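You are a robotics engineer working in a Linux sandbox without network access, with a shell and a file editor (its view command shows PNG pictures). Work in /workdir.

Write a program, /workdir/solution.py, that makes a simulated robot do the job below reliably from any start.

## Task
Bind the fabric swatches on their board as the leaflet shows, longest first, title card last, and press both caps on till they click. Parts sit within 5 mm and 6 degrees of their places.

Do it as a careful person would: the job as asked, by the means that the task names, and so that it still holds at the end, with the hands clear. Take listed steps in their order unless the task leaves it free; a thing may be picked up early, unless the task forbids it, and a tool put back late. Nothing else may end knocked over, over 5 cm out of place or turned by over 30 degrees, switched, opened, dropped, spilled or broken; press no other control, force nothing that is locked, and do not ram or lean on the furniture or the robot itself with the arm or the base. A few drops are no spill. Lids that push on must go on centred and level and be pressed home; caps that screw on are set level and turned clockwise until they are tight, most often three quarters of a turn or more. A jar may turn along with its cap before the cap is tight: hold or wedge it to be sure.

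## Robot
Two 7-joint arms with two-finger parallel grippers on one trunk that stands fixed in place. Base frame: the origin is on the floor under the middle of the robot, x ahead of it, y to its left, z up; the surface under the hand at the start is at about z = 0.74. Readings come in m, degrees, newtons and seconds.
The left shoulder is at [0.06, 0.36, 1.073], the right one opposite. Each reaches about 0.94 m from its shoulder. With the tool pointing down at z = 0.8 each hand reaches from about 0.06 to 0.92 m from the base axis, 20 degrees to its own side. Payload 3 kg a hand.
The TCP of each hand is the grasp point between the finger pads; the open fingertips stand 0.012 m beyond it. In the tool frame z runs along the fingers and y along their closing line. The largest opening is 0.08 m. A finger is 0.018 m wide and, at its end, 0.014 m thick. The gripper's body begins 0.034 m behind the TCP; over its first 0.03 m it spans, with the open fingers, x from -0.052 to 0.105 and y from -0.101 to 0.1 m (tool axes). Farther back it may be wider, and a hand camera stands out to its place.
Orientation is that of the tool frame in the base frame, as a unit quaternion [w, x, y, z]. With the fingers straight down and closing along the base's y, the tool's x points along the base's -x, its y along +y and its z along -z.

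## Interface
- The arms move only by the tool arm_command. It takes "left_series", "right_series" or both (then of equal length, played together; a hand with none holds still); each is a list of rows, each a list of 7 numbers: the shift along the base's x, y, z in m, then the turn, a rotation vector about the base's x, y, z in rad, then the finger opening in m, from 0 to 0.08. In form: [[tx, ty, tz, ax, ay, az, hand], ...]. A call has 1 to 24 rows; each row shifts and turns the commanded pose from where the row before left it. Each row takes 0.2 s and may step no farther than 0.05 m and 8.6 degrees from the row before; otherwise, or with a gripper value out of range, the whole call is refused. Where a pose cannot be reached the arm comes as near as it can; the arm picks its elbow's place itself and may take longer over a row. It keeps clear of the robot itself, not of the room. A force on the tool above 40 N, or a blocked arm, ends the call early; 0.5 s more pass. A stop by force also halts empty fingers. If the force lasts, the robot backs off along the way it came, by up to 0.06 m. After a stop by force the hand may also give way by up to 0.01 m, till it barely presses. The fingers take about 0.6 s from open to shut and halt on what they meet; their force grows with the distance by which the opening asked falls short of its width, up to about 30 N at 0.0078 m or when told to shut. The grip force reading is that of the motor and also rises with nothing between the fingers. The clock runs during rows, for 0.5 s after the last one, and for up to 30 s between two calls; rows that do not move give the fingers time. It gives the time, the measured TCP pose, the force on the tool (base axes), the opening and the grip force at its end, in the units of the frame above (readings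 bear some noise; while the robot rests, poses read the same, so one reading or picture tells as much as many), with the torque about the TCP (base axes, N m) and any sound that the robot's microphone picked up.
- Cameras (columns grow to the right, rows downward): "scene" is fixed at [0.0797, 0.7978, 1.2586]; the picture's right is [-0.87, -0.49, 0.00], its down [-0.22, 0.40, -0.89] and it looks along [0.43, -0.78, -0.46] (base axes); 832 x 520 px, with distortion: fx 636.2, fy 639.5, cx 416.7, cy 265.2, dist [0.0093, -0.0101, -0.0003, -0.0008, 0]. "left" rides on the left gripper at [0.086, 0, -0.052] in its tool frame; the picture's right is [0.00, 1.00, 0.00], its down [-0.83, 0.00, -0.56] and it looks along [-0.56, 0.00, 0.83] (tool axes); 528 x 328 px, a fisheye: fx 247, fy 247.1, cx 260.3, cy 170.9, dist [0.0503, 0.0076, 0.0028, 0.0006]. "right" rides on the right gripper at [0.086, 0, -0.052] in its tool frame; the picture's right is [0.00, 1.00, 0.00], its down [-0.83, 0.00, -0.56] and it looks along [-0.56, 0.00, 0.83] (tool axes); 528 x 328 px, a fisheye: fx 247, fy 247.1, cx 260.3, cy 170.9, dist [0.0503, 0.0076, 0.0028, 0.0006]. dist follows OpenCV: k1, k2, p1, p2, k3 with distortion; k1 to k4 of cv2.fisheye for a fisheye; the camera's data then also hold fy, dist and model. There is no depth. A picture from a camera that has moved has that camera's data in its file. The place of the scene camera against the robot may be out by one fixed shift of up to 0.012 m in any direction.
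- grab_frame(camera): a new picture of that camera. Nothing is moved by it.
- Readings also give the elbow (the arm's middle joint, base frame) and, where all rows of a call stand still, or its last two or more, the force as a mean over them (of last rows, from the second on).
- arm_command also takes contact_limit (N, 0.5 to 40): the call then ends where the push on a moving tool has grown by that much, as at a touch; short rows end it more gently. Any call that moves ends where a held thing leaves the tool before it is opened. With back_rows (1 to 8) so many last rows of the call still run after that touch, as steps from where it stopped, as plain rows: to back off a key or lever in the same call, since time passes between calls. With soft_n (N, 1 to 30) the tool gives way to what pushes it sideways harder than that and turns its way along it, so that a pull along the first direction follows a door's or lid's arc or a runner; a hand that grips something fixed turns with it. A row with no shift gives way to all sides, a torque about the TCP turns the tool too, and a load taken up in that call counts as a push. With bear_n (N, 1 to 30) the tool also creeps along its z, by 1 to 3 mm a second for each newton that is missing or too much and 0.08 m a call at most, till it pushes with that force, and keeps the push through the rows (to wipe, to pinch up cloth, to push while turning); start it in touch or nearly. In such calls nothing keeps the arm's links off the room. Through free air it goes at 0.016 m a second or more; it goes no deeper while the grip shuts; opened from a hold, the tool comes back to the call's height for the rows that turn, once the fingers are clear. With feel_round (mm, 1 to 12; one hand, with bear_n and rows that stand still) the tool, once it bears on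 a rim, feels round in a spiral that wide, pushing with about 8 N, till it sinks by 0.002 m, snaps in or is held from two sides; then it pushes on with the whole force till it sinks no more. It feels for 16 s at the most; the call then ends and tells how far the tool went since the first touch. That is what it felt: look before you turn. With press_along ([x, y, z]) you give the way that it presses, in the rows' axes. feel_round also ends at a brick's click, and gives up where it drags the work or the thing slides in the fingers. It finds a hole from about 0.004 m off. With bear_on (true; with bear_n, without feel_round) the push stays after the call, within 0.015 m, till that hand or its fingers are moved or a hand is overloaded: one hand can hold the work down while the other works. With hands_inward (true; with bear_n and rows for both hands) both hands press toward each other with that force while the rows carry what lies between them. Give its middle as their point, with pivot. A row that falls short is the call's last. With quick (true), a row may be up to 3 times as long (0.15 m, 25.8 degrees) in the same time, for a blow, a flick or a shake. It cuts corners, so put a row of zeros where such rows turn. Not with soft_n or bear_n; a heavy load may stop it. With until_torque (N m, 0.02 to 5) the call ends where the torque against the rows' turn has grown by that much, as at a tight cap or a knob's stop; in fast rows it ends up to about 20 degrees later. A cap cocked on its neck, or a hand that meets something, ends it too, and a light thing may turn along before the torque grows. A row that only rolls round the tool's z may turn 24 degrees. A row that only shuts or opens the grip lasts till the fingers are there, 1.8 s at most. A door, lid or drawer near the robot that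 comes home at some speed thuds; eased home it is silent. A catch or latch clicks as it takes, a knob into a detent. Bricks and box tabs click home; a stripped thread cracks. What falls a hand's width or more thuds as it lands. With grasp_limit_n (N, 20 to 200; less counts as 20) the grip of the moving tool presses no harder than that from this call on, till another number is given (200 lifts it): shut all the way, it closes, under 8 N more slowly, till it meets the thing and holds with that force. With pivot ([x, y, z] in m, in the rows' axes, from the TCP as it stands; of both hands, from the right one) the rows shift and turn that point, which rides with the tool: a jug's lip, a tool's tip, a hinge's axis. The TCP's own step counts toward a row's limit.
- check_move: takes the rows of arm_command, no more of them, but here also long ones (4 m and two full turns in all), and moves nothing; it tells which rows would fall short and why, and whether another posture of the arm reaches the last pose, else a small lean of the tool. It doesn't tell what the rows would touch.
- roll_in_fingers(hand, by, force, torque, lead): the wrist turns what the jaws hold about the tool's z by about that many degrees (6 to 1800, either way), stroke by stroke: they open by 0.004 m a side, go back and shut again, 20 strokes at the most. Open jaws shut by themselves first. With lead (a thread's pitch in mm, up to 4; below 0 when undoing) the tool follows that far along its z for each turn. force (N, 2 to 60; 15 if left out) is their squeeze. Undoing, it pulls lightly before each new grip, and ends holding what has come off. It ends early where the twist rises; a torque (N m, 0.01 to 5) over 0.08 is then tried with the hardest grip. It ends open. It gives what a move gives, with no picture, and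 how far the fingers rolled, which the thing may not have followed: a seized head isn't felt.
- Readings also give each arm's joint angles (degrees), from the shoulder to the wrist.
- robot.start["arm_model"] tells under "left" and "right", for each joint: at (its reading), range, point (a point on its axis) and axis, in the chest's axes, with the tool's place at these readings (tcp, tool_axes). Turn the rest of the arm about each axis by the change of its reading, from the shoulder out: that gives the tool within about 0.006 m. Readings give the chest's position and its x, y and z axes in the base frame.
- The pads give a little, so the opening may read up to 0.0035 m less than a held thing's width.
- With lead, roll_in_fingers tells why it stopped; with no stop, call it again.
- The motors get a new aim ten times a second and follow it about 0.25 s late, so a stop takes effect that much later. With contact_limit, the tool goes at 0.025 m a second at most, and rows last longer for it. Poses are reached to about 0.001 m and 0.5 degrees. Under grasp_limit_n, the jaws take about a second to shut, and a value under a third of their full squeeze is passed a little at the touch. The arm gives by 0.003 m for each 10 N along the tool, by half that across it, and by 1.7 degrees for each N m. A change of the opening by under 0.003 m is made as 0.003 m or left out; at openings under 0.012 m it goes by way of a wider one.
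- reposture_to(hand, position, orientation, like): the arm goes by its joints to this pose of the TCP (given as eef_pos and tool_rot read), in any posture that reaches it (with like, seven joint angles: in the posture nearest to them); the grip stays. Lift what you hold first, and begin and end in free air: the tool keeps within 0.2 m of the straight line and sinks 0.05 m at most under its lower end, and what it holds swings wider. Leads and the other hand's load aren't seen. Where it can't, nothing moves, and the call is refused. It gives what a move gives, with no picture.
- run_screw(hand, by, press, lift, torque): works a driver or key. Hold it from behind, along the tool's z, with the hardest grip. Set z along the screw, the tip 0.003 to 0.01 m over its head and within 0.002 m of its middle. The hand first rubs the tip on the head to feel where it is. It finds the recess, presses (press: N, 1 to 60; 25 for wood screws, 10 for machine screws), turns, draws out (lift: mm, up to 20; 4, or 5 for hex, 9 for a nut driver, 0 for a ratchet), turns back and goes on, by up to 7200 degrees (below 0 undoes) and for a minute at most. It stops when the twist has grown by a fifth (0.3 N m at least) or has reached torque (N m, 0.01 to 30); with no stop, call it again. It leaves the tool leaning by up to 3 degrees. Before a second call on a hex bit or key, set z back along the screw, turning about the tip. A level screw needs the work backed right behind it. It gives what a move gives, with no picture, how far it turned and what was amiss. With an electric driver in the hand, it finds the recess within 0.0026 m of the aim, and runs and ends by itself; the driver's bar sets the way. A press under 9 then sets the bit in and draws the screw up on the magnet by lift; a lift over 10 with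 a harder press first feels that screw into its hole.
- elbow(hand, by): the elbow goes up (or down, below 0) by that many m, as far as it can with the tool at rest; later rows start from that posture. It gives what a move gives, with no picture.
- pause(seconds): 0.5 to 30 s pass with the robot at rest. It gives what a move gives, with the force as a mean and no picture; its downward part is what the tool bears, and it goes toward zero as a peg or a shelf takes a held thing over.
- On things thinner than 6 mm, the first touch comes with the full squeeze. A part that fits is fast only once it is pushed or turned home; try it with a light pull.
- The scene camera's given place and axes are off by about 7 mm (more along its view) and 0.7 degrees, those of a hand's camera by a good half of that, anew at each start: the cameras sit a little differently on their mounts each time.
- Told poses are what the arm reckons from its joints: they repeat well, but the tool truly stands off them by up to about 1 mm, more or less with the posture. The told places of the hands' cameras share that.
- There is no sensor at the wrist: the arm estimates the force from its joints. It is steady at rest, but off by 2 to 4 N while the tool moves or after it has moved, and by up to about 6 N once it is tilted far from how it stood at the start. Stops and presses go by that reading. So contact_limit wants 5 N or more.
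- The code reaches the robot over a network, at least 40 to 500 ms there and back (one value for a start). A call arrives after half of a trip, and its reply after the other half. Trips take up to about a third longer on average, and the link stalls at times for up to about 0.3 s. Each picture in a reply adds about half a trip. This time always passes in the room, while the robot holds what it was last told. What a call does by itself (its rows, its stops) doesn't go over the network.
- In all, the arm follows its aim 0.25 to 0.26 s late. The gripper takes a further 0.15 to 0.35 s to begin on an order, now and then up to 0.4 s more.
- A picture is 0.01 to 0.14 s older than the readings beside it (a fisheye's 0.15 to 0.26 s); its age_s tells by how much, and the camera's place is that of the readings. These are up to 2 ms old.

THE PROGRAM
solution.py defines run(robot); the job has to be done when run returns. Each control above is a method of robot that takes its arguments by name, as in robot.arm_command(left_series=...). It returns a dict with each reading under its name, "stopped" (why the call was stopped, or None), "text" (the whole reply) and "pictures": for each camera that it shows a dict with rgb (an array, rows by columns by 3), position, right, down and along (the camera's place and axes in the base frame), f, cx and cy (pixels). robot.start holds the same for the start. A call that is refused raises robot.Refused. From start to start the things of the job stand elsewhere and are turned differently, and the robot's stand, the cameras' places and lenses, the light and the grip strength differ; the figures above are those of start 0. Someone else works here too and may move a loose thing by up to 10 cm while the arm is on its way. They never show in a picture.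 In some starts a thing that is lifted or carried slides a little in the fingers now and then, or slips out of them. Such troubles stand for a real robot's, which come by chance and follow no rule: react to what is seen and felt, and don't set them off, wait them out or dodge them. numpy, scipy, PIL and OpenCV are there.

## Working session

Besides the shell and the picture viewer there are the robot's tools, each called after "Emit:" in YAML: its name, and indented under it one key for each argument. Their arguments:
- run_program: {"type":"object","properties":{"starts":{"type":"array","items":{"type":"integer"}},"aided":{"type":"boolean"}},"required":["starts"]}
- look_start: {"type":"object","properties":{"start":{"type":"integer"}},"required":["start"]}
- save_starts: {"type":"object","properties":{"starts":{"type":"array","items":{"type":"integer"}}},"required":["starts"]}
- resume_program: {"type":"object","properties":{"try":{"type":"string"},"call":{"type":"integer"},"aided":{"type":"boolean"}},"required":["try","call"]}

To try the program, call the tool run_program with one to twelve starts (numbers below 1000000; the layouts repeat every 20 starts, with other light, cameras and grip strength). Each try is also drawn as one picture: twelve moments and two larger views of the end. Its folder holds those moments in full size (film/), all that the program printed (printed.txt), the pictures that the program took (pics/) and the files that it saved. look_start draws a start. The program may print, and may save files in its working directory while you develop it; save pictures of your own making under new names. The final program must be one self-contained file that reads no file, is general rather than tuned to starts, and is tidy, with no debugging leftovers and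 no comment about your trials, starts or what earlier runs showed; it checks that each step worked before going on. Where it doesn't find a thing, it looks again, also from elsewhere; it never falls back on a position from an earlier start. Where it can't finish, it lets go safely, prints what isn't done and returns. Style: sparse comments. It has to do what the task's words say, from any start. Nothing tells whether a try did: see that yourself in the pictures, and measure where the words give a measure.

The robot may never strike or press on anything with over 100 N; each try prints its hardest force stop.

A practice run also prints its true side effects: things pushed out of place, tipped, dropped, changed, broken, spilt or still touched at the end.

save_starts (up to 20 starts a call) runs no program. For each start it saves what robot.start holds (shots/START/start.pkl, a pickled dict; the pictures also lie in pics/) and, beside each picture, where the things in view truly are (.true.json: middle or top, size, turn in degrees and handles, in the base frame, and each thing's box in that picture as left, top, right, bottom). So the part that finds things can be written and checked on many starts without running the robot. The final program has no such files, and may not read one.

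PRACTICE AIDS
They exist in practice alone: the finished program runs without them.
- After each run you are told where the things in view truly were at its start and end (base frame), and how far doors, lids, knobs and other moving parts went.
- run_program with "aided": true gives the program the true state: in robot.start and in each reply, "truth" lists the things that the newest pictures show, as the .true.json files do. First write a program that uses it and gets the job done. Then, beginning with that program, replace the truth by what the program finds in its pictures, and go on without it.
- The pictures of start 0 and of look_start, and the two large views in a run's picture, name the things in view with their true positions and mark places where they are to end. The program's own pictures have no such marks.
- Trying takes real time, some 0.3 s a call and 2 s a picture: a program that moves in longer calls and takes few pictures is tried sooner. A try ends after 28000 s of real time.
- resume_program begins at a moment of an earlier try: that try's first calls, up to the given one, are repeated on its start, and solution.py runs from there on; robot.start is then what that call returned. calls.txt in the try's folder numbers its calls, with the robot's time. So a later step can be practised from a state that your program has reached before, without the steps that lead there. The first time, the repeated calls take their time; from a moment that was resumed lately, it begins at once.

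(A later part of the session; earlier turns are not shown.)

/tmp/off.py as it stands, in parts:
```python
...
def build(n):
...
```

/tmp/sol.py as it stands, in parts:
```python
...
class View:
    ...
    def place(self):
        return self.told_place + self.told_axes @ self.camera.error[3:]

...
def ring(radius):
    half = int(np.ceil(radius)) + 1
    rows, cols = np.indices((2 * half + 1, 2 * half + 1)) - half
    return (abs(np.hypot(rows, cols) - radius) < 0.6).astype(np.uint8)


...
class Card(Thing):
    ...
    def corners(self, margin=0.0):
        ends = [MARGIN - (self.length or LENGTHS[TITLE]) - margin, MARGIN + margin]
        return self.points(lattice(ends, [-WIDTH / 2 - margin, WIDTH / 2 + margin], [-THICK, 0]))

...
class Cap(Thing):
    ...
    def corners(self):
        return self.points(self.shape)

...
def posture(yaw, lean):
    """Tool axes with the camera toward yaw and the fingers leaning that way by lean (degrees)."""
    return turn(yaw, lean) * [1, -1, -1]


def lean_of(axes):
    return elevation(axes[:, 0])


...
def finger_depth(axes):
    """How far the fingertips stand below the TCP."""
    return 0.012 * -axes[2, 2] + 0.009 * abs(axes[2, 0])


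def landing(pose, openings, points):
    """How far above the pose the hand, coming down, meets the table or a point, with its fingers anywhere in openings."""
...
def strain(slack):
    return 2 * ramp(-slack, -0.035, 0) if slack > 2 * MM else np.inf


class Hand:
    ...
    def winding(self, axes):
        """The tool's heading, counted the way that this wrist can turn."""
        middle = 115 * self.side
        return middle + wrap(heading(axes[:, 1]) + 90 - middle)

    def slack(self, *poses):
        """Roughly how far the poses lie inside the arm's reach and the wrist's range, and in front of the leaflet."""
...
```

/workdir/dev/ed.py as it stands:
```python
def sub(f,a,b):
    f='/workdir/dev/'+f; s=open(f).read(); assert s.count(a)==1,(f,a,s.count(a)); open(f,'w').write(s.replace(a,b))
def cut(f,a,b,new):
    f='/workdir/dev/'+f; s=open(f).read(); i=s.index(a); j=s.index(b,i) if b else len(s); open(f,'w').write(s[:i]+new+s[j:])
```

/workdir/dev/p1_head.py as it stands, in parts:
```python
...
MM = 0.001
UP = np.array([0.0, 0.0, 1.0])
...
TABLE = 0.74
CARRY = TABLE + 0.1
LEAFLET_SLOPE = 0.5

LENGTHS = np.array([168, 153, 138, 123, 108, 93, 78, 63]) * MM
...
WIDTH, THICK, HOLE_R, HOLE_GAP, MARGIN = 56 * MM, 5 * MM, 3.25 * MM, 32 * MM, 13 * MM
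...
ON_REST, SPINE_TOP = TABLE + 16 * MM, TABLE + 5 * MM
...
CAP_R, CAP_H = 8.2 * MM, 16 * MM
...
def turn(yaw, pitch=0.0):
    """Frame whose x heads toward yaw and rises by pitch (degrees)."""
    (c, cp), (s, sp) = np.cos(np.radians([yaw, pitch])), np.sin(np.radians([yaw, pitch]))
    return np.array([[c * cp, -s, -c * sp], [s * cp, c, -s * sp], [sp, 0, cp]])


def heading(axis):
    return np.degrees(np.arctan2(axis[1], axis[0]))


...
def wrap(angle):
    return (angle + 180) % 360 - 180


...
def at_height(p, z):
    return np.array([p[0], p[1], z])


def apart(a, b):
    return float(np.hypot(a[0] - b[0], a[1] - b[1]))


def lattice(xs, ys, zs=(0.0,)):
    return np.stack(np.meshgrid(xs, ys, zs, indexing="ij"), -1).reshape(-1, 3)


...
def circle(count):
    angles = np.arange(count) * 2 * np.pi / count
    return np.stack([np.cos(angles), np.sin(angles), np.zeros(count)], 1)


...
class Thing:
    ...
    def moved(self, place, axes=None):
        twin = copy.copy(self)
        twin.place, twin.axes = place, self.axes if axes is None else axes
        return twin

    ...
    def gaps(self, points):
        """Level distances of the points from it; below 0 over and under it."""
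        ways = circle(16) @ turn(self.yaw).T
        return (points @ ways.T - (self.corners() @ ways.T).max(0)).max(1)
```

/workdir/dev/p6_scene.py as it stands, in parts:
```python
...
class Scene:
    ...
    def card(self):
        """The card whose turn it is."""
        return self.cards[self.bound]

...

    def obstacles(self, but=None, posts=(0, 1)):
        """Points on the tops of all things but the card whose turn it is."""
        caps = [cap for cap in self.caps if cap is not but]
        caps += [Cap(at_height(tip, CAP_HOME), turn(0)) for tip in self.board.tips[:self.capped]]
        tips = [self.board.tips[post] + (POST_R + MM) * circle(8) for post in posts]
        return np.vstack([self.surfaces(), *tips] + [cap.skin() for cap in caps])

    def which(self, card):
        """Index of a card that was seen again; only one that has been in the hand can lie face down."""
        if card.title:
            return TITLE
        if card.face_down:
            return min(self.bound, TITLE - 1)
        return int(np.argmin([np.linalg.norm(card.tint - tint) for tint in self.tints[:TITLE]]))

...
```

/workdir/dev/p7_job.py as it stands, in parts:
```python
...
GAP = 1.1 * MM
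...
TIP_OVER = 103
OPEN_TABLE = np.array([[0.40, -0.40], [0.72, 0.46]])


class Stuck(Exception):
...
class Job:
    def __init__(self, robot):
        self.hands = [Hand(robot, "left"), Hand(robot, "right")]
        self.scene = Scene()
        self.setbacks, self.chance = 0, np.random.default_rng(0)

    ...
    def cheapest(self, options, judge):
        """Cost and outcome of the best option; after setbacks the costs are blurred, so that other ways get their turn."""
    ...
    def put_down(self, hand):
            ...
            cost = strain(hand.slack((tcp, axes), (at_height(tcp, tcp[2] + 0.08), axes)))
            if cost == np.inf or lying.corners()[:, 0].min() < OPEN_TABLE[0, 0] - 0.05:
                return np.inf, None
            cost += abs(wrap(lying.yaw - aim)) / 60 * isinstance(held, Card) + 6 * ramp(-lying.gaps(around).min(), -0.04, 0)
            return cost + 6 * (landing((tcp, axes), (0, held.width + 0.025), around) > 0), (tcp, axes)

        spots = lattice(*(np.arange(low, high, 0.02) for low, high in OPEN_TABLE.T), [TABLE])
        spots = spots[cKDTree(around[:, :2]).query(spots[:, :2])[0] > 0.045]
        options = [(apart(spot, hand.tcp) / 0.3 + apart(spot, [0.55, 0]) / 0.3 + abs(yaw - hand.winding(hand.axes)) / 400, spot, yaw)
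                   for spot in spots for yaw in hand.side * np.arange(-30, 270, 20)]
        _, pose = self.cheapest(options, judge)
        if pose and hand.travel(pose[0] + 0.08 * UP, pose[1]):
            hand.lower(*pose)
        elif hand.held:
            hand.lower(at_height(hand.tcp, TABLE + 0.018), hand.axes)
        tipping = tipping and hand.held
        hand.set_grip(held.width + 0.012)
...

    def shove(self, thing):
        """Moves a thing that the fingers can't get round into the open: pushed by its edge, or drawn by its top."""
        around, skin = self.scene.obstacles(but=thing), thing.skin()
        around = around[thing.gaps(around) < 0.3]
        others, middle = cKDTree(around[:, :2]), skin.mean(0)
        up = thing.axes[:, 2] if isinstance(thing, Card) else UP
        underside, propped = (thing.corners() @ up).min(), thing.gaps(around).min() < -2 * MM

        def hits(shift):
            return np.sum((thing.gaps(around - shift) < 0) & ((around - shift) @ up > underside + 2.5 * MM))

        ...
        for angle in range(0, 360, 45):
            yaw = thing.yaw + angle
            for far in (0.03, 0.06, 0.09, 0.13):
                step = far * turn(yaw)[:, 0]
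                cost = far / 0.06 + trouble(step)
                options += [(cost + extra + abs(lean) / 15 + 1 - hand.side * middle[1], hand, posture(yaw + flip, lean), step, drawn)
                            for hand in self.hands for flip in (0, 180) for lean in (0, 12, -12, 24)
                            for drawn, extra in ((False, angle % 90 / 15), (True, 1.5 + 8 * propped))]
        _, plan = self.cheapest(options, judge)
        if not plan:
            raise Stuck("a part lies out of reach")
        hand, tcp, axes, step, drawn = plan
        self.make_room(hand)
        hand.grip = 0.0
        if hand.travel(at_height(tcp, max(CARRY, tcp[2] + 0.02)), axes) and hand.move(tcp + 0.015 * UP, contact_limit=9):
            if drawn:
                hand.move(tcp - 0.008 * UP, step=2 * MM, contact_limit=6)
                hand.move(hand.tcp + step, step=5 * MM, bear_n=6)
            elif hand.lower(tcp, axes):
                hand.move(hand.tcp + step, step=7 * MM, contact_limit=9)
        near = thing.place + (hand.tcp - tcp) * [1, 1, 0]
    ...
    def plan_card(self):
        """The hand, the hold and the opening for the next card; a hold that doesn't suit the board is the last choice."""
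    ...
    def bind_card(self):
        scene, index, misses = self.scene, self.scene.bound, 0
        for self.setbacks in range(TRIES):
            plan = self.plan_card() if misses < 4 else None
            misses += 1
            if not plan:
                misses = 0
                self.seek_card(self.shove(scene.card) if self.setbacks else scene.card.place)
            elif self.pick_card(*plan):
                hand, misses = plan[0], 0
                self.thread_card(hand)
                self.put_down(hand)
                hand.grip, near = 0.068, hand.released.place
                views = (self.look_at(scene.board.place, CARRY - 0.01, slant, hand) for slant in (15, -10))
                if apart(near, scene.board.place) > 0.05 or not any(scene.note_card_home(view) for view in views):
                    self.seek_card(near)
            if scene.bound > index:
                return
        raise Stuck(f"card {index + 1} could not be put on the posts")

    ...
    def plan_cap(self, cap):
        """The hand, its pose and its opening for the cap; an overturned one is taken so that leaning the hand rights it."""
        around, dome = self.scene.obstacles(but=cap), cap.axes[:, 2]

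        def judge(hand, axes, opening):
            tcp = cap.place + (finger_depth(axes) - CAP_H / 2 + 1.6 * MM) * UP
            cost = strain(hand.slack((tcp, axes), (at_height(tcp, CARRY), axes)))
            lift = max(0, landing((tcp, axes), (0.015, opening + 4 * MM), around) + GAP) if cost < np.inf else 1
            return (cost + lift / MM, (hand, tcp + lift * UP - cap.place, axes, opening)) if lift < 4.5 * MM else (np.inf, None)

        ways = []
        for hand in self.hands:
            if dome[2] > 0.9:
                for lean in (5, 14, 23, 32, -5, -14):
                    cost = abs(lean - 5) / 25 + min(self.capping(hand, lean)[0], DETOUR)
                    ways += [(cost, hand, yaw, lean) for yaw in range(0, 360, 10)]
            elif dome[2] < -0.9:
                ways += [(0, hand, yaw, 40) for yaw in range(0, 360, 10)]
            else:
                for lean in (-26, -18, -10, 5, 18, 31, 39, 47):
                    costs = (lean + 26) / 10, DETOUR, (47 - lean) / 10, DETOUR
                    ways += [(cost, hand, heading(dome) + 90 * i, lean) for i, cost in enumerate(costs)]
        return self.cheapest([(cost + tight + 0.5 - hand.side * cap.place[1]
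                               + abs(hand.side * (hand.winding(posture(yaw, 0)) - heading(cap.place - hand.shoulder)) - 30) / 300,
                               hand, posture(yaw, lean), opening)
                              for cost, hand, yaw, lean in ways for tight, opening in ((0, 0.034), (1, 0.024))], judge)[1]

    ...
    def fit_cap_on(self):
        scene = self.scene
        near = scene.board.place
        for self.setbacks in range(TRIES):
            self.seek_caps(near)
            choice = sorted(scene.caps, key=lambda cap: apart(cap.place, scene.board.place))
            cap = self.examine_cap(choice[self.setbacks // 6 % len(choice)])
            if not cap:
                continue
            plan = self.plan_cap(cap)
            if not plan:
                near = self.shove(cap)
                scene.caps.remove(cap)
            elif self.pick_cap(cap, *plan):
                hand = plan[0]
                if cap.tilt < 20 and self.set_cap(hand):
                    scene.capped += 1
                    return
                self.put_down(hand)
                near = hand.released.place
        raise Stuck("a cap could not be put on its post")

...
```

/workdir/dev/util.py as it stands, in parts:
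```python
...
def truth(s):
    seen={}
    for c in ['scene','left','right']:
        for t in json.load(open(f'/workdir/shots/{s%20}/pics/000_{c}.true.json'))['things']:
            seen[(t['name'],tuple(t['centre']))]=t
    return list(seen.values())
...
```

View /tmp/m.png

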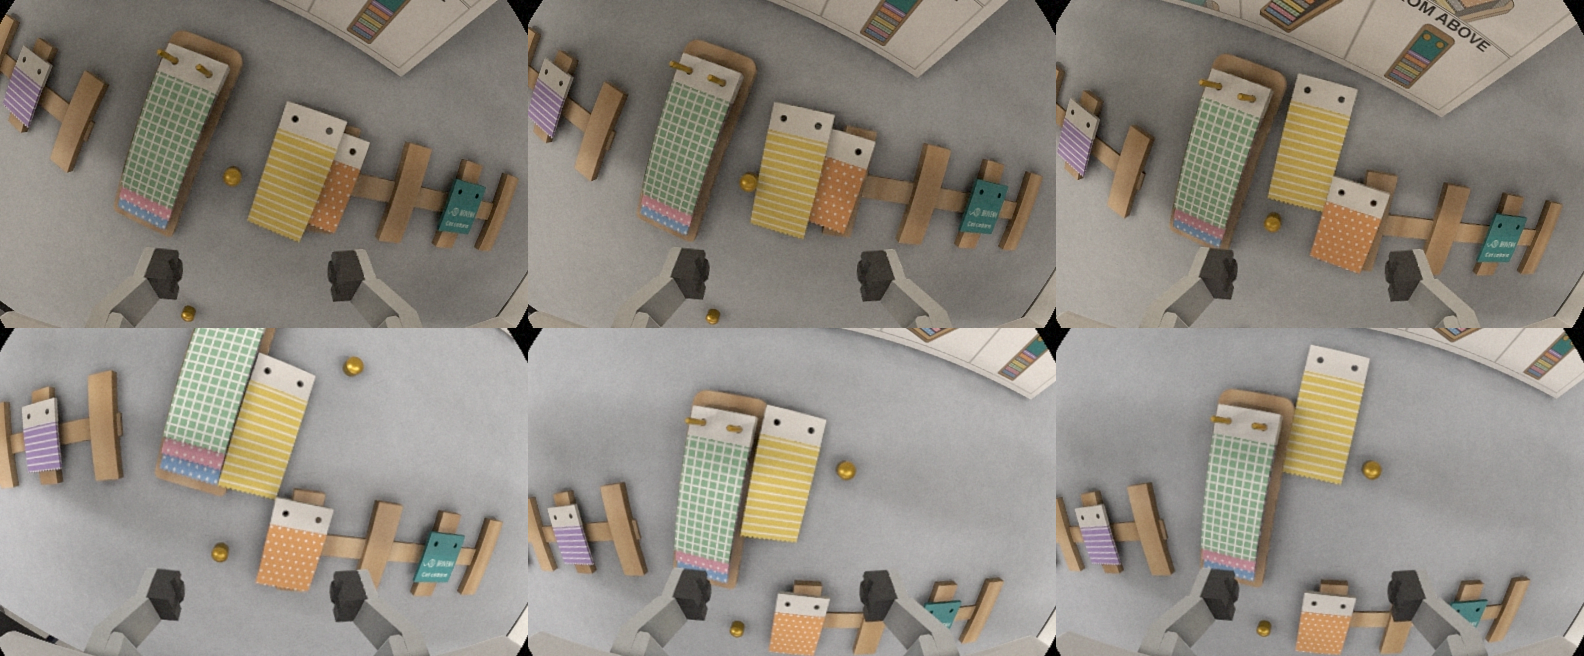

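```bash
cd /workdir/dev; python - <<'E'
from ed import *
sub('p6_scene.py','''    def obstacles(self, but=None, posts=(0, 1)):
        """Points on the tops of all things but the card whose turn it is."""
        caps = [cap for cap in self.caps if cap is not but]''','''    def obstacles(self, but=(), posts=(0, 1)):
        """Points on the tops of all things but the card whose turn it is and the given caps."""
        caps = [cap for cap in self.caps if cap not in but]''')
sub('p6_scene.py','''    def which(self, card):''','''    def ways_out(self, thing):
        """Straight slides of a thing, each with its cost and that of the way on to a place with room for the fingers."""
        frame, fixed, reach = turn(thing.yaw), self.obstacles(but=self.caps), 30
        half, cells = np.ptp(thing.corners() @ frame, axis=0)[:2] / 2, np.arange(-reach, reach + 1)
        places = (thing.skin().mean(0) + 0.01 * lattice(cells, cells) @ frame.T).reshape(len(cells), -1, 3)

        def covered(points, margin):
            scale = frame[:, :2] / (half + margin)
            return cKDTree(points @ scale).query_ball_point(places @ scale, 1, p=np.inf, return_length=True)

        outside = np.linalg.norm(places[..., :2] - np.clip(places[..., :2], *OPEN_TABLE), axis=2)
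        under = covered(fixed, -MM)
        toll = 0.3 + (under > 0) + np.sqrt(under) / 6 + outside / 0.05
        roomy = (covered(self.obstacles(but=[thing]), [0.008, 0.026]) == 0) & (outside == 0)
        onward = np.where(roomy, np.linalg.norm(places - MID_TABLE, axis=2) / 0.1, 1e3)
        for _ in cells:
            onward = np.minimum(onward, cv2.erode(onward, ring(0.5)) + toll)

        up = thing.axes[:, 2] if isinstance(thing, Card) else UP
        underside, ways = (thing.corners() @ up).min(), []
        for way in np.round(circle(8)).astype(int):
            path = tuple(reach + np.outer(way[:2], range(14)))
            steps = 0.01 * np.outer(range(14), frame @ way)
            hits = [np.sum((thing.gaps(fixed - step) < 0) & ((fixed - step) @ up > underside + 2.5 * MM)) for step in steps]
            costs = np.cumsum(toll[path]) * np.linalg.norm(way) + 2 * onward[path] + np.maximum.accumulate(hits) / 4
            ways += [(costs[n] - costs[0], steps[n]) for n in (2, 4, 6, 9, 13)]
        return ways

    def which(self, card):''')
cut('p7_job.py','''        around, skin = self.scene.obstacles(but=thing), thing.skin()''','''        _, plan = self.cheapest(options, judge)
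        if not plan:
            raise Stuck("a part lies out of reach")''','''        hand, tcp, axes, step, drawn = self.plan_shove(thing)
''')
sub('p7_job.py','''        _, plan = self.cheapest(options, judge)
        if not plan:
            raise Stuck("a part lies out of reach")
        hand, tcp, axes, step, drawn = plan
''','')
sub('p7_job.py','''    def shove(self, thing):
        """Moves a thing that the fingers can't get round into the open: pushed by its edge, or drawn by its top."""''','''    def plan_shove(self, thing):
        """The hand, its pose and its step, and whether the thing is drawn by its top rather than pushed by its edge."""
        around, skin = self.scene.obstacles(but=[thing]), thing.skin()
        low_side = 0.4 * skin.mean(0) + 0.6 * skin[skin[:, 2] < skin[:, 2].min() + 2 * MM].mean(0)
        propped = thing.corners()[:, 2].min() > TABLE + 3 * MM

        def judge(hand, axes, step, drawn):
            way = step / np.linalg.norm(step)
            rim = skin[skin @ way < (skin @ way).min() + 3 * MM]
            tcp = low_side if drawn else rim.mean(0) - 0.017 * way
            cost = strain(hand.slack(*[(at_height(tcp + share * step, z), axes) for share in (0, 1) for z in (ON_REST, CARRY)]))
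            if cost == np.inf:
                return cost, None
            lowest = max(landing((tcp + share * step, axes), (0, 0.008), around) for share in np.linspace(0, 1, 7)) + GAP
            if drawn:
                lift = landing((tcp, axes), (0, 0), skin)
                return (cost if lift > lowest else np.inf), (hand, tcp + lift * UP, axes, step, drawn)
            bite = np.percentile(rim[:, 2], 60) - (tcp[2] + lowest - finger_depth(axes))
            return (cost if bite > 2.5 * MM else np.inf), (hand, tcp + lowest * UP, axes, step + 0.008 * way, drawn)

        options = []
        for cost, step in self.scene.ways_out(thing):
            yaw, askew = heading(step), abs(np.sin(np.radians(2 * (heading(step) - thing.yaw))))
            styles = [(3 * askew, flip, False) for flip in (0, 180)] + [(2 + 8 * propped, flip, True) for flip in range(0, 360, 90)]
            options += [(cost + extra + abs(lean) / 15 - hand.side * thing.place[1], hand, posture(yaw + flip, lean), step, drawn)
                        for hand in self.hands for extra, flip, drawn in styles for lean in (0, 12, -12, 24)]
        _, plan = self.cheapest(options, judge)
        if not plan:
            raise Stuck("a part lies out of reach")
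        return plan

    def shove(self, thing):
        """Slides a thing that the fingers can't get round toward the open; returns where it should be then."""''')
sub('p7_job.py','self.scene.obstacles(but=cap), cap.axes','self.scene.obstacles(but=[cap]), cap.axes')
sub('p7_job.py','''OPEN_TABLE = np.array([[0.40, -0.40], [0.72, 0.46]])
''','')
sub('p7_job.py','apart(spot, [0.55, 0])','apart(spot, MID_TABLE)')
sub('p1_head.py','''CARRY = TABLE + 0.1
''','''CARRY = TABLE + 0.1
OPEN_TABLE, MID_TABLE = np.array([[0.40, -0.40], [0.72, 0.46]]), np.array([0.55, 0, TABLE])
''')
E
python - <<'E'
import sys; sys.path.insert(0,'/workdir/dev')
from util import *
print(ring(0.5))
E
cat > /tmp/t13.py <<'E'
import sys; sys.path.insert(0,'/tmp')
from off import *
rng=np.random.default_rng(int(sys.argv[1]))
res=[]
for it in range(int(sys.argv[2])):
    n=rng.integers(20); job=build(n)
    if not job: continue
    sc=job.scene; sc.bound=k=rng.integers(8); c0=sc.card
    for _ in range(300):
        t=rng.random(); p=c0.place*(1-t)+sc.board.place*t+rng.normal(0,0.025,3)
        c=c0.moved(at_height(p,TABLE+THICK),turn(c0.yaw+t*wrap(sc.board.yaw-c0.yaw)+rng.normal(0,8)))
        if c.gaps(sc.obstacles()).min()>0 and c.corners()[:,0].max()<sc.leaflet: break
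    else: continue
    sc.cards[k]=c; out=[]; t0=time.time()
    for job.setbacks in range(1,9):
        if job.plan_card(): out.append('PICK'); break
        try: h,tcp,axes,step,drawn=job.plan_shove(sc.card)
        except Stuck: out.append('STUCK'); break
        if not drawn: step=step-0.008*step/np.linalg.norm(step)
        hit=max(np.sum(sc.card.gaps(sc.obstacles(but=sc.caps)-s*step)<-MM) for s in np.linspace(0,1,8))
        out.append('%s%s%s'%('D' if drawn else 'P',np.round(step[:2]*100).astype(int).tolist(),'!%d'%hit if hit else ''))
        for cap in sc.caps:
            if any(sc.card.gaps(cap.place[None]-s*step)[0]<CAP_R for s in np.linspace(0,1,8)):
                while sc.card.gaps(cap.place[None]-step)[0]<CAP_R or any(sc.card.gaps(cap.place[None]-s*step)[0]<CAP_R-MM for s in np.linspace(0,1,8)): cap.place=cap.place+step/np.linalg.norm(step)*2*MM
        sc.cards[k]=sc.card.moved(sc.card.place+step)
    if out!=['PICK']: print(n,k,np.round(c.place[:2],3),round(c.yaw),' '.join(out),'%.1f'%(time.time()-t0))
    res.append(out[-1]=='PICK')
print(len(res),sum(res))
E
cd /workdir; (timeout 500 python /tmp/t13.py 1 70 > /tmp/o1 2>&1 &  timeout 500 python /tmp/t13.py 2 70 > /tmp/o2 2>&1; wait); cat /tmp/o1 /tmp/o2
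```

```text
[[0 0 0 0 0]
 [0 0 1 0 0]
 [0 1 1 1 0]
 [0 0 1 0 0]
 [0 0 0 0 0]]
9 2 [0.771 0.082] -5 D[-13, 1] PICK 5.0
11 7 [0.73  0.034] 24 D[-12, -5] PICK 3.8
14 5 [ 0.637 -0.054] 23 P[-6, -2] PICK 8.9
13 3 [ 0.597 -0.025] 2 D[-2, -2] PICK 8.2
18 6 [0.676 0.027] 18 P[-6, -2] P[-4, -1] PICK 8.3
9 6 [0.778 0.091] 6 D[-6, -1]!8 D[-2, 2]!8 D[-4, 0] PICK 11.0
4 6 [0.684 0.129] 9 D[-5, 3] PICK 6.5
4 6 [0.694 0.139] 10 D[-4, -1] D[0, 2] PICK 9.7
7 7 [ 0.707 -0.001] -2 P[2, 0] P[-2, 0] P[2, 0] P[-2, 0] P[2, 0] P[-2, 0] P[2, 0] P[-2, 0] 25.0
13 0 [ 0.604 -0.025] 5 D[-2, -2] PICK 5.1
4 5 [0.666 0.127] -1 D[-2, 2] PICK 9.2
16 7 [ 0.767 -0.068] 2 D[-4, -4] PICK 2.8
11 7 [0.727 0.064] 22 D[-2, -5] D[-8, -3] PICK 7.1
5 5 [ 0.743 -0.065] -8 D[-13, 2]!52 D[-10, -8]!36 PICK 9.4
4 7 [ 0.639 -0.018] 14 D[-1, -2] PICK 8.5
13 3 [ 0.583 -0.028] 7 D[-2, -2] PICK 8.6
8 0 [0.709 0.039] -4 D[-13, 1] PICK 4.4
8 3 [0.743 0.034] -7 D[-13, 2] PICK 7.1
9 2 [0.782 0.088] 3 D[-6, 0]!6 P[-2, 0]!6 PICK 7.8
45 44
1 2 [0.684 0.077] 4 P[6, 0] P[2, 0] D[0, 2] PICK 8.8
8 4 [0.765 0.185] -3 D[-9, 0] P[-2, 0] PICK 7.3
8 5 [0.715 0.028] -13 D[-13, 3] PICK 6.3
4 1 [0.704 0.121] -4 D[-9, 1] PICK 5.1
7 5 [ 0.711 -0.008] 1 D[-4, 0] D[-2, 0] PICK 17.5
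14 1 [0.594 0.091] 22 D[-3, 1] PICK 6.8
7 5 [ 0.705 -0.021] -9 P[-2, 0] D[-2, 0] D[-2, 0] D[-2, 0] D[-7, -5] PICK 32.6
9 4 [0.754 0.086] 1 D[-13, 0] PICK 6.3
14 5 [ 0.639 -0.049] 17 D[-6, -2] P[-2, -1] PICK 11.9
8 2 [0.771 0.171] -9 D[-9, 1] P[-2, 0] PICK 6.4
6 3 [ 0.696 -0.035] 11 P[4, 1] PICK 5.1
1 5 [ 0.718 -0.078] -8 P[2, 0] P[2, 0] D[-2, -2] PICK 11.7
1 0 [ 0.763 -0.069] 0 P[2, 0] D[0, -4] PICK 2.6
41 41
```

```bash
cd /workdir/dev; python - <<'E'
from ed import *
sub('p6_scene.py','''    def ways_out(self, thing):
''','''    def ways_out(self, thing, dead_ends):
''')
sub('p6_scene.py','''        under = covered(fixed, -MM)
        toll = 0.3 + (under > 0) + np.sqrt(under) / 6 + outside / 0.05
        roomy = (covered(self.obstacles(but=[thing]), [0.008, 0.026]) == 0) & (outside == 0)
        onward = np.where(roomy, np.linalg.norm(places - MID_TABLE, axis=2) / 0.1, 1e3)
''','''        under, tried = covered(fixed, -MM), cKDTree(np.array(dead_ends)[:, :2]).query(places[..., :2])[0]
        toll = 0.3 + (under > 0) + np.sqrt(under) / 6 + outside / 0.05
        roomy = (covered(self.obstacles(but=[thing]), [0.008, 0.026]) == 0) & (outside < 0.05) & (tried > 0.03)
        onward = np.where(roomy, np.linalg.norm(places - MID_TABLE, axis=2) / 0.1 + outside / 0.005, 1e3)
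''')
sub('p6_scene.py','''            costs = np.cumsum(toll[path]) * np.linalg.norm(way) + 2 * onward[path] + np.maximum.accumulate(hits) / 4
''','''            costs = np.cumsum(toll[path]) * np.linalg.norm(way) + 2 * onward[path] + 6 * (tried[path] < 0.015)
            costs += np.maximum.accumulate(hits) / 4
''')
sub('p6_scene.py','''            ways += [(costs[n] - costs[0], steps[n]) for n in (2, 4, 6, 9, 13)]''','''            ways += [(costs[n], steps[n]) for n in (2, 4, 6, 9, 13)]''')
sub('p7_job.py','''        around, skin = self.scene.obstacles(but=[thing]), thing.skin()
        low_side''','''        scene, skin = self.scene, thing.skin()
        around, fixed = scene.obstacles(but=[thing]), scene.obstacles(but=scene.caps)
        self.dead_ends.append(skin.mean(0))
        low_side''')
sub('p7_job.py','''            tcp = low_side if drawn else rim.mean(0) - 0.017 * way
''','''            tcp = low_side if drawn else rim.mean(0) - (0.017 + 0.005 * abs(way @ axes[:, 1])) * way
''')
sub('p7_job.py','''            lowest = max(landing((tcp + share * step, axes), (0, 0.008), around) for share in np.linspace(0, 1, 7)) + GAP
''','''            lowest = GAP + max(landing((tcp + share * step, axes), (0, 0.008), fixed if share else around)
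                               for share in np.linspace(0, 1, 7))
''')
sub('p7_job.py','''        for cost, step in self.scene.ways_out(thing):
            yaw, askew = heading(step), abs(np.sin(np.radians(2 * (heading(step) - thing.yaw))))
            styles = [(3 * askew, flip, False) for flip in (0, 180)] + [(2 + 8 * propped, flip, True) for flip in range(0, 360, 90)]
            options += [(cost + extra + abs(lean) / 15 - hand.side * thing.place[1], hand, posture(yaw + flip, lean), step, drawn)
                        for hand in self.hands for extra, flip, drawn in styles for lean in (0, 12, -12, 24)]
''','''        for cost, step in scene.ways_out(thing, self.dead_ends):
            yaw, askew = heading(step), abs(np.sin(np.radians(2 * (heading(step) - thing.yaw))))
            options += [(cost + extra + abs(lean) / 15 - hand.side * thing.place[1], hand, posture(yaw + flip, lean), step, drawn)
                        for hand in self.hands for flip in range(0, 360, 90) for lean in (0, 12, -12, 24)
                        for drawn, extra in ((False, 3 * askew + flip % 180 / 90), (True, 2 + 8 * propped))]
''')
sub('p7_job.py','''        self.setbacks, self.chance = 0, np.random.default_rng(0)''','''        self.setbacks, self.dead_ends, self.chance = 0, [], np.random.default_rng(0)''')
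sub('p7_job.py','''        scene, index, misses = self.scene, self.scene.bound, 0
''','''        scene, index, misses = self.scene, self.scene.bound, 0
        self.dead_ends = []
''')
sub('p7_job.py','''        near = scene.board.place
        for self.setbacks''','''        near, self.dead_ends = scene.board.place, []
        for self.setbacks''')
E
cd /workdir; (timeout 560 python /tmp/t13.py 1 110 > /tmp/o1 2>&1 &  timeout 560 python /tmp/t13.py 2 110 > /tmp/o2 2>&1; wait); cat /tmp/o1 /tmp/o2
```

```text
9 2 [0.771 0.082] -5 D[-13, 1] PICK 5.1
11 7 [0.73  0.034] 24 D[-12, -5] PICK 4.5
14 5 [ 0.637 -0.054] 23 P[-6, -2] PICK 9.5
13 3 [ 0.597 -0.025] 2 D[-2, -2] PICK 8.6
18 6 [0.676 0.027] 18 P[-6, -2] P[-4, -1] PICK 7.4
9 6 [0.778 0.091] 6 D[-6, -1]!8 D[-2, 2]!8 P[-13, -1] PICK 9.6
4 6 [0.684 0.129] 9 P[-2, 0] P[-2, 0] P[-2, 0] D[-1, 4] PICK 14.6
4 6 [0.694 0.139] 10 P[-4, -1] P[-2, 0] D[-1, 4] PICK 12.7
7 7 [ 0.707 -0.001] -2 P[2, 0] P[2, 0] PICK 7.2
13 0 [ 0.604 -0.025] 5 D[-2, -2] PICK 4.9
4 5 [0.666 0.127] -1 P[-4, 0] PICK 8.6
16 7 [ 0.767 -0.068] 2 D[-4, 0] P[-2, 0] D[0, -2] PICK 9.5
11 7 [0.727 0.064] 22 D[-2, -5] D[-8, -3] PICK 7.5
5 5 [ 0.743 -0.065] -8 P[6, -1] PICK 4.1
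4 7 [ 0.639 -0.018] 14 P[-4, -1] P[2, 0] D[0, -2] PICK 14.3
13 3 [ 0.583 -0.028] 7 D[0, -4] PICK 9.1
8 0 [0.709 0.039] -4 P[-13, 1] PICK 4.1
8 3 [0.743 0.034] -7 D[-13, 2] PICK 8.0
9 2 [0.782 0.088] 3 D[-6, 0]!6 P[-2, 0]!6 PICK 9.0
4 4 [0.673 0.12 ] 1 P[-4, 0] P[2, 0] D[0, 2] PICK 20.7
0 5 [ 0.452 -0.204] -178 P[-2, 0] P[-2, 0] P[-4, 0] P[2, 0] D[0, -2] PICK 30.5
9 6 [0.793 0.097] 11 P[2, 0] PICK 3.9
11 6 [0.718 0.068] 40 D[-10, -8] PICK 7.4
16 4 [0.805 0.091] 5 D[-1, 13] PICK 3.4
19 2 [0.715 0.059] -11 P[-6, 1] P[-2, 0] PICK 10.5
6 7 [ 0.659 -0.044] 2 P[4, 0] P[2, 0] PICK 5.9
6 5 [ 0.632 -0.046] 5 P[9, 1] PICK 6.8
67 67
1 2 [0.684 0.077] 4 P[6, 0] P[2, 0] D[0, 4] PICK 10.3
8 4 [0.765 0.185] -3 D[-9, 0] P[-4, 0] PICK 7.7
8 5 [0.715 0.028] -13 P[-13, 3] PICK 6.2
4 1 [0.704 0.121] -4 D[-9, 1] PICK 4.8
7 5 [ 0.711 -0.008] 1 D[-13, 0] PICK 5.5
14 1 [0.594 0.091] 22 D[-3, 1] PICK 6.8
7 5 [ 0.705 -0.021] -9 D[-13, 2] PICK 5.3
9 4 [0.754 0.086] 1 D[-13, 0] PICK 4.7
14 5 [ 0.639 -0.049] 17 P[-6, -2] P[-2, -1] PICK 11.0
8 2 [0.771 0.171] -9 D[-9, 1] P[-4, 1] PICK 5.9
6 3 [ 0.696 -0.035] 11 P[4, 1] PICK 5.2
1 5 [ 0.718 -0.078] -8 P[2, 0] P[2, 0] D[-4, -3] PICK 13.1
1 0 [ 0.763 -0.069] 0 P[2, 0] D[0, -4] PICK 2.9
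4 6 [0.688 0.143] 7 D[-4, -1] P[-2, 0] PICK 10.5
11 5 [0.746 0.03 ] 0 P[-2, 0] D[-2, -2] PICK 10.7
3 7 [ 0.719 -0.055] 8 STUCK 10.0
16 4 [0.777 0.084] 3 D[2, 0] D[-1, 13]!12 PICK 7.3
17 6 [0.75 0.07] 4 P[2, 0] STUCK 8.3
16 5 [ 0.694 -0.06 ] 1 P[6, 0] D[0, -13] PICK 11.2
8 5 [0.719 0.037] 4 D[2, -2] PICK 8.4
4 5 [ 0.651 -0.02 ] 4 D[-2, -2] PICK 11.9
18 6 [0.755 0.063] 22 D[-12, -5]!7 P[-2, -1] P[-2, -1] PICK 12.4
6 0 [ 0.699 -0.031] 8 P[9, 1] PICK 2.6
13 3 [ 0.593 -0.037] 2 D[-2, -2] PICK 11.6
11 3 [0.712 0.061] 36 D[-11, -8] PICK 8.6
8 7 [0.703 0.022] -7 P[4, 0] D[-1, -6] PICK 8.1
19 3 [0.725 0.064] -9 P[-6, 1] P[-2, 0] PICK 13.7
68 66
```

```bash
cd /workdir/dev; python - <<'E'
from ed import *
sub('p7_job.py','for flip in range(0, 360, 90) for lean in (0, 12, -12, 24)','for flip in range(0, 360, 90) for lean in (0, 18, -18, 36)')
E
cat > /tmp/t14.py <<'E'
import sys; sys.path.insert(0,'/tmp')
from off import *
for n,k,p,y in ((3,7,(0.719,-0.055),8),(17,6,(0.75,0.07),4),(17,6,(0.77,0.071),4)):
    job=build(n); sc=job.scene; sc.bound=k; sc.cards[k]=sc.card.moved(at_height(p,TABLE+THICK),turn(y))
    print(n,'leaflet',sc.leaflet,'posts',sc.board.tips[:,:2].round(3).tolist(),[c.place.round(3).tolist() for c in sc.caps],[ (t['centre'],t['yaw'],t['size']) for t in truth(n) if 'leaflet' in t['name']])
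    for job.setbacks in range(1,9):
        if job.plan_card(): print('PICK'); break
        try: h,tcp,axes,step,drawn=job.plan_shove(sc.card)
        except Stuck: print('STUCK'); break
        if not drawn: step=step-0.008*step/np.linalg.norm(step)
        print(h.name,drawn,step.round(3),round(h.winding(axes)),round(lean_of(axes)))
        sc.cards[k]=sc.card.moved(sc.card.place+step)
E
python /tmp/t14.py
```

```text
3 leaflet 0.7393130215534978 posts [[0.686, 0.025], [0.693, -0.006]] [[0.436, 0.235, 0.748], [0.494, -0.28, 0.748]] []
STUCK
17 leaflet 0.7727737279551214 posts [[0.727, 0.015], [0.729, -0.017]] [[0.56, 0.331, 0.748], [0.525, -0.009, 0.748]] []
left False [0.02  0.001 0.   ] 184 0
STUCK
17 leaflet 0.7727737279551214 posts [[0.727, 0.015], [0.729, -0.017]] [[0.56, 0.331, 0.748], [0.525, -0.009, 0.748]] []
STUCK
```

```bash
cd /workdir; cat dev/rep.py | head -40; for s in 0 9; do echo == $s; grep -v '^  ' runs/023_start$s/log.txt | grep -v REGARD | grep -n -A200 -m1 EXAMINE | cut -c1-170; done
```

```text
import sys,glob,os,re
from collections import Counter
K={'PICK_CARD False':'pickF','HELD':'held','HOME False':'homeF','SEEK_CARD':'seekC','SEEK_BOARD':'seekB','PICK_CAP False':'capF','SET_CAP False':'setF','EXAMINE_CAP None':'exF','out of reach':'oor','STRAIGHTEN':'str','left the':'slip','INJECTED':'inj','PUT_DOWN':'put','SHOVE':'shove','Traceback':'TRACE','passed its limit':'40N'}
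for r in sorted(glob.glob(f'/workdir/runs/{sys.argv[1]}_start*'),key=lambda r:int(r.split('start')[1])):
    L=open(r+'/log.txt').read().split('\n') if os.path.exists(r+'/log.txt') else []
    P=open(r+'/printed.txt').read().strip().split('\n') if os.path.exists(r+'/printed.txt') else ['']
    c=Counter(); caps=False
    for l in L:
        for k,v in K.items():
            if k in l: c[v]+=1
        caps|=l.startswith('EXAMINE_CAP')
        if "'contact_limit': 7}" in l and 'STOP' in l: c['capmiss' if caps else 'touch7']+=1
        if "'contact_limit': 9}" in l and 'STOP' in l: c['touch9']+=1
        if re.search(r"'contact_limit': (22|30)}",l): c['hard']+=1
    print(os.path.basename(r),' / '.join(P)[:110],' '.join(f'{k}={v}' for k,v in c.items()))
    import pickle,numpy as np
    last={}; first={}
    fs=sorted(glob.glob(r+'/v*.pkl'))
    for f in fs[:16]+fs[16:][-25:]:
        T=pickle.load(open(f,'rb'))['truth'] or []
        T=[t for t in T if 'size' in t]
        for t in T:
            k=(t['name'],round(t['size'][1],3),t['centre'][1]>0 if 'rest' in t['name'] else 0)
            if 'cap' in t['name']: continue
            first.setdefault(k,t); last[k]=t
        caps=[t for t in T if 'cap' in t['name']]
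    B=[t for k,t in last.items() if 'board' in k[0]]
    if not B: continue
    B=B[0]; a=np.radians(B['yaw']+90); ax=np.array([np.cos(a),np.sin(a)]); ay=np.array([-ax[1],ax[0]])
    bad=[]
    for k,t in last.items():
        if k[0] in('fabric swatch','title card'):
            i=round((0.168-k[1])/0.015); d=np.array(t['centre'][:2])-B['centre'][:2]
            e=(d@ax-(0.0675+0.013-k[1]/2),d@ay,t['centre'][2]-(0.7545+0.005*i)); dy=(t['yaw']-B['yaw']+90)%180-90
            if max(map(abs,e))>0.003 or abs(dy)>3 or t['tilt']>3: bad.append((i,np.round(np.array(e)*1000).tolist(),dy,t['tilt']))
        elif 'board' not in k[0]:
            d=np.linalg.norm(np.subtract(t['centre'],first[k]['centre']))
            if d>0.005: bad.append((k[0],round(d,3),t['yaw']-first[k]['yaw']))
    print('     END',bad or 'cards ok','caps',[(t['centre'][2],t['tilt']) for t in caps],'board moved %.0f'%(1000*np.linalg.norm(np.subtract(B['centre'],[t for k,t in first.items() if 'board' in k[0]][0]['centre']))))
== 0
98:EXAMINE_CAP at [691.1, 3.9, 748.2] dome -180/0 sup 0.82 | err [1.1, -0.1, 0.2] true tilt 0 yaw -61
99-PLAN_CAP left hd 30 lean 5 op 0.034 off [0.0, 0.0, 6.3]
100-PICK_CAP True
101-INJECTED DROP
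102-SET_CAP False
103-EXAMINE_CAP at [351.8, -112.8, 749.4] dome -130/90 sup 0.75 | err [-0.2, -0.8, 1.4] true tilt 90 yaw -36
104-PLAN_CAP None
105-SHOVE [ 0.3482 -0.0541  0.7494]
106-EXAMINE_CAP at [352.0, -29.2, 749.3] dome -120/90 sup 0.79 | err [-0.0, -1.2, 1.3] true tilt 90 yaw -26
107-PLAN_CAP right hd -120 lean 5 op 0.034 off [0.0, 0.0, 6.3]
108-PICK_CAP False
109-EXAMINE_CAP at [352.2, -29.3, 749.2] dome -110/90 sup 0.79 | err [0.2, -1.3, 1.2] true tilt 90 yaw -26
110-PLAN_CAP left hd 70 lean 18 op 0.034 off [0.0, 0.0, 7.8]
111-PICK_CAP False
112-EXAMINE_CAP at [352.1, -29.2, 749.4] dome -120/90 sup 0.80 | err [0.1, -1.2, 1.4] true tilt 90 yaw -26
113-PLAN_CAP right hd -120 lean 5 op 0.034 off [0.0, 0.0, 6.3]
114-PICK_CAP False
115-EXAMINE_CAP at [352.4, -29.1, 750.0] dome -110/90 sup 0.78 | err [0.4, -1.1, 2.0] true tilt 90 yaw -26
116-PLAN_CAP right hd -110 lean 5 op 0.034 off [0.0, 0.0, 6.3]
117-PICK_CAP False
118-EXAMINE_CAP at [697.1, 53.9, 748.6] dome -180/0 sup 0.84 | err [1.1, -1.1, 0.6] true tilt 0 yaw -76
119-PLAN_CAP left hd 30 lean 14 op 0.034 off [0.0, 0.0, 7.4]
120-PICK_CAP True
121-INJECTED DROP
122-SET_CAP False
123-EXAMINE_CAP at [528.2, -43.3, 748.7] dome -180/0 sup 0.89 | err [-0.8, -1.3, 0.7] true tilt 0 yaw -97
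124-PLAN_CAP right hd 10 lean 5 op 0.034 off [0.0, 0.0, 6.3]
125-PICK_CAP False
126-EXAMINE_CAP at [528.3, -43.3, 748.4] dome -180/0 sup 0.86 | err [-0.7, -1.3, 0.4] true tilt 0 yaw -97
127-PLAN_CAP right hd -20 lean 5 op 0.034 off [0.0, 0.0, 6.3]
128-PICK_CAP False
129-EXAMINE_CAP at [528.4, -43.2, 748.6] dome -180/0 sup 0.84 | err [-0.6, -1.2, 0.6] true tilt 0 yaw -97
130-PLAN_CAP right hd 10 lean 5 op 0.034 off [0.0, 0.0, 6.3]
131-PICK_CAP False
132-EXAMINE_CAP at [528.3, -43.3, 748.0] dome -180/0 sup 0.87 | err [-0.7, -1.3, 0.0] true tilt 0 yaw -97
133-PLAN_CAP left hd 40 lean 5 op 0.034 off [0.0, 0.0, 6.3]
134-PICK_CAP True
135-INJECTED DROP
136-SET_CAP False
137-EXAMINE_CAP at [619.8, -157.8, 749.5] dome -170/90 sup 0.80 | err [-0.2, -1.8, 1.5] true tilt 90 yaw -79
138-PLAN_CAP right hd -80 lean -10 op 0.034 off [0.0, 0.0, 7.0]
139-PICK_CAP True
140-PUT_DOWN
141-EXAMINE_CAP at [351.9, -29.3, 749.1] dome -120/90 sup 0.80 | err [-0.1, -1.3, 1.1] true tilt 90 yaw -26
142-PLAN_CAP right hd -120 lean 5 op 0.034 off [0.0, 0.0, 6.3]
143-PICK_CAP False
144-STRAIGHTEN right
145-EXAMINE_CAP at [352.1, -29.4, 749.4] dome -120/90 sup 0.78 | err [0.1, -1.4, 1.4] true tilt 90 yaw -26
146-PLAN_CAP right hd -120 lean 5 op 0.034 off [0.0, 0.0, 6.3]
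147-PICK_CAP False
148-EXAMINE_CAP at [352.2, -29.3, 749.4] dome -110/90 sup 0.81 | err [0.2, -1.3, 1.4] true tilt 90 yaw -26
149-PLAN_CAP left hd 70 lean 18 op 0.034 off [0.0, 0.0, 7.8]
150-PICK_CAP False
151-EXAMINE_CAP at [352.1, -29.1, 749.6] dome -120/90 sup 0.79 | err [0.1, -1.1, 1.6] true tilt 90 yaw -26
152-PLAN_CAP right hd -120 lean 5 op 0.024 off [0.0, 0.0, 6.3]
153-PICK_CAP False
154-EXAMINE_CAP at [351.9, -29.2, 749.1] dome -120/90 sup 0.81 | err [-0.1, -1.2, 1.1] true tilt 90 yaw -26
155-PLAN_CAP right hd -120 lean 5 op 0.034 off [0.0, 0.0, 6.3]
156-PICK_CAP False
157-EXAMINE_CAP at [352.0, -29.2, 749.4] dome -120/90 sup 0.76 | err [0.0, -1.2, 1.4] true tilt 90 yaw -26
158-PLAN_CAP right hd -120 lean 5 op 0.024 off [0.0, 0.0, 6.3]
159-PICK_CAP False
160-EXAMINE_CAP at [558.8, -3.5, 749.7] dome 160/90 sup 0.93 | err [-0.2, -1.5, 1.7] true tilt 90 yaw -110
161-PLAN_CAP right hd -20 lean 47 op 0.034 off [0.0, 0.0, 8.4]
162-PICK_CAP True
163-PUT_DOWN
164-EXAMINE_CAP at [549.5, -1.8, 748.7] dome -180/0 sup 0.85 | err [-0.5, -1.8, 0.7] true tilt 0 yaw -62
165-PLAN_CAP right hd -40 lean 5 op 0.034 off [0.0, 0.0, 6.3]
166-PICK_CAP True
167-PRESS_CAP True
168-SET_CAP True
169-EXAMINE_CAP at [351.9, -29.5, 748.8] dome -120/90 sup 0.78 | err [-0.1, -1.5, 0.8] true tilt 90 yaw -26
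170-PLAN_CAP left hd -30 lean 5 op 0.034 off [0.0, 0.0, 6.3]
171-PICK_CAP True
172-PUT_DOWN
173-EXAMINE_CAP at [537.6, -0.0, 748.8] dome -120/90 sup 0.91 | err [1.6, -0.0, 0.8] true tilt 90 yaw -29
174-PLAN_CAP left hd 60 lean 39 op 0.034 off [0.0, 0.0, 8.6]
175-PICK_CAP True
176-PUT_DOWN
177-EXAMINE_CAP at [539.3, -2.6, 748.0] dome -180/0 sup 0.86 | err [-0.7, -1.6, -0.0] true tilt 0 yaw 52
178-PLAN_CAP left hd -10 lean 5 op 0.034 off [0.0, 0.0, 6.3]
179-PICK_CAP True
180-SET_CAP False
181-PUT_DOWN
182-EXAMINE_CAP at [538.8, -0.4, 748.5] dome -180/0 sup 0.87 | err [0.8, -0.4, 0.5] true tilt 0 yaw 44
183-PLAN_CAP right hd -50 lean 5 op 0.034 off [0.0, 0.0, 6.3]
184-PICK_CAP True
185-PRESS_CAP True
186-SET_CAP True
== 9
90:EXAMINE_CAP at [811.7, -86.8, 748.6] dome -180/0 sup 0.87 | err [-0.3, -0.8, 0.6] true tilt 0 yaw 92
91-PLAN_CAP right hd -200 lean -14 op 0.034 off [0.0, 0.0, 7.4]
92-PICK_CAP True
93-INJECTED DROP
94-SET_CAP False
95-EXAMINE_CAP at [835.4, -106.4, 749.6] dome 80/90 sup 0.83 | err [0.4, -0.4, 1.6] true tilt 90 yaw -7
96-PLAN_CAP right hd -190 lean -26 op 0.034 off [0.0, 0.0, 8.3]
97-PICK_CAP False
98-EXAMINE_CAP at [835.4, -106.4, 749.2] dome 80/90 sup 0.86 | err [0.4, -0.4, 1.2] true tilt 90 yaw -7
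99-PLAN_CAP right hd -190 lean -26 op 0.034 off [0.0, 0.0, 8.3]
100-PICK_CAP False
101-EXAMINE_CAP at [835.4, -106.4, 749.4] dome 80/90 sup 0.87 | err [0.4, -0.4, 1.4] true tilt 90 yaw -7
102-PLAN_CAP right hd -190 lean -26 op 0.034 off [0.0, 0.0, 8.3]
103-PICK_CAP False
104-EXAMINE_CAP at [835.4, -106.5, 749.5] dome 80/90 sup 0.82 | err [0.4, -0.5, 1.5] true tilt 90 yaw -7
105-PLAN_CAP right hd -190 lean -26 op 0.034 off [0.0, 0.0, 8.3]
106-PICK_CAP False
107-EXAMINE_CAP at [835.4, -106.4, 749.4] dome 80/90 sup 0.82 | err [0.4, -0.4, 1.4] true tilt 90 yaw -7
108-PLAN_CAP right hd -190 lean -26 op 0.034 off [0.0, 0.0, 8.3]
109-PICK_CAP False
110-EXAMINE_CAP at [541.9, -152.5, 748.3] dome -180/0 sup 0.81 | err [-0.1, -0.5, 0.3] true tilt 0 yaw 167
111-PLAN_CAP left hd 30 lean 14 op 0.034 off [0.0, 0.0, 7.4]
112-PICK_CAP True
113-INJECTED DROP
114-SET_CAP False
115-EXAMINE_CAP at [835.3, -106.3, 749.4] dome 80/90 sup 0.88 | err [0.3, -0.3, 1.4] true tilt 90 yaw -7
116-PLAN_CAP right hd -190 lean -26 op 0.034 off [0.0, 0.0, 8.3]
117-PICK_CAP False
118-EXAMINE_CAP at [835.4, -106.5, 749.2] dome 80/90 sup 0.87 | err [0.4, -0.5, 1.2] true tilt 90 yaw -7
119-PLAN_CAP right hd -190 lean -26 op 0.034 off [0.0, 0.0, 8.3]
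120-PICK_CAP False
121-EXAMINE_CAP at [835.4, -106.4, 749.2] dome 80/90 sup 0.85 | err [0.4, -0.4, 1.2] true tilt 90 yaw -7
122-PLAN_CAP right hd -190 lean -26 op 0.034 off [0.0, 0.0, 8.3]
123-PICK_CAP False
124-EXAMINE_CAP at [835.5, -106.3, 749.1] dome 80/90 sup 0.87 | err [0.5, -0.3, 1.1] true tilt 90 yaw -7
125-PLAN_CAP right hd -190 lean -26 op 0.034 off [0.0, 0.0, 8.4]
126-PICK_CAP False
127-EXAMINE_CAP at [835.4, -106.3, 749.1] dome 80/90 sup 0.84 | err [0.4, -0.3, 1.1] true tilt 90 yaw -7
128-PLAN_CAP right hd -190 lean -26 op 0.024 off [0.0, 0.0, 8.3]
129-PICK_CAP True
130-PUT_DOWN
131-EXAMINE_CAP at [711.7, 11.7, 791.1] dome -20/144 sup 0.55 | err [1.7, -0.3, -0.9] true tilt 20 yaw 105
132-PLAN_CAP left hd -20 lean -10 op 0.034 off [0.0, 0.0, 10.2]
133-PICK_CAP True
134-PUT_DOWN
135-INJECTED DROP
136-EXAMINE_CAP at [558.6, 40.1, 749.1] dome 100/90 sup 0.90 | err [0.6, 0.1, 1.1] true tilt 90 yaw -171
137-PLAN_CAP right hd -80 lean 47 op 0.034 off [0.0, 0.0, 8.4]
138-PICK_CAP True
139-PUT_DOWN
140-EXAMINE_CAP at [538.1, 63.6, 748.1] dome -180/0 sup 0.90 | err [0.1, 0.6, 0.1] true tilt 0 yaw 124
141-PLAN_CAP left hd 70 lean 14 op 0.034 off [0.0, 0.0, 7.4]
142-PICK_CAP True
143-STRAIGHTEN left
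144-PRESS_CAP True
145-SET_CAP True
146-EXAMINE_CAP at [564.6, -148.3, 749.1] dome -140/90 sup 0.82 | err [0.6, -0.3, 1.1] true tilt 90 yaw 130
147-PLAN_CAP left hd 40 lean 47 op 0.034 off [0.0, 0.0, 8.4]
148-PICK_CAP True
149-PUT_DOWN
150-EXAMINE_CAP at [554.7, -104.2, 748.3] dome -180/0 sup 0.80 | err [-0.3, -0.2, 0.3] true tilt 0 yaw 136
151-PLAN_CAP left hd -10 lean 14 op 0.034 off [0.0, 0.0, 7.4]
152-PICK_CAP True
153-PRESS_CAP True
154-SET_CAP True
```

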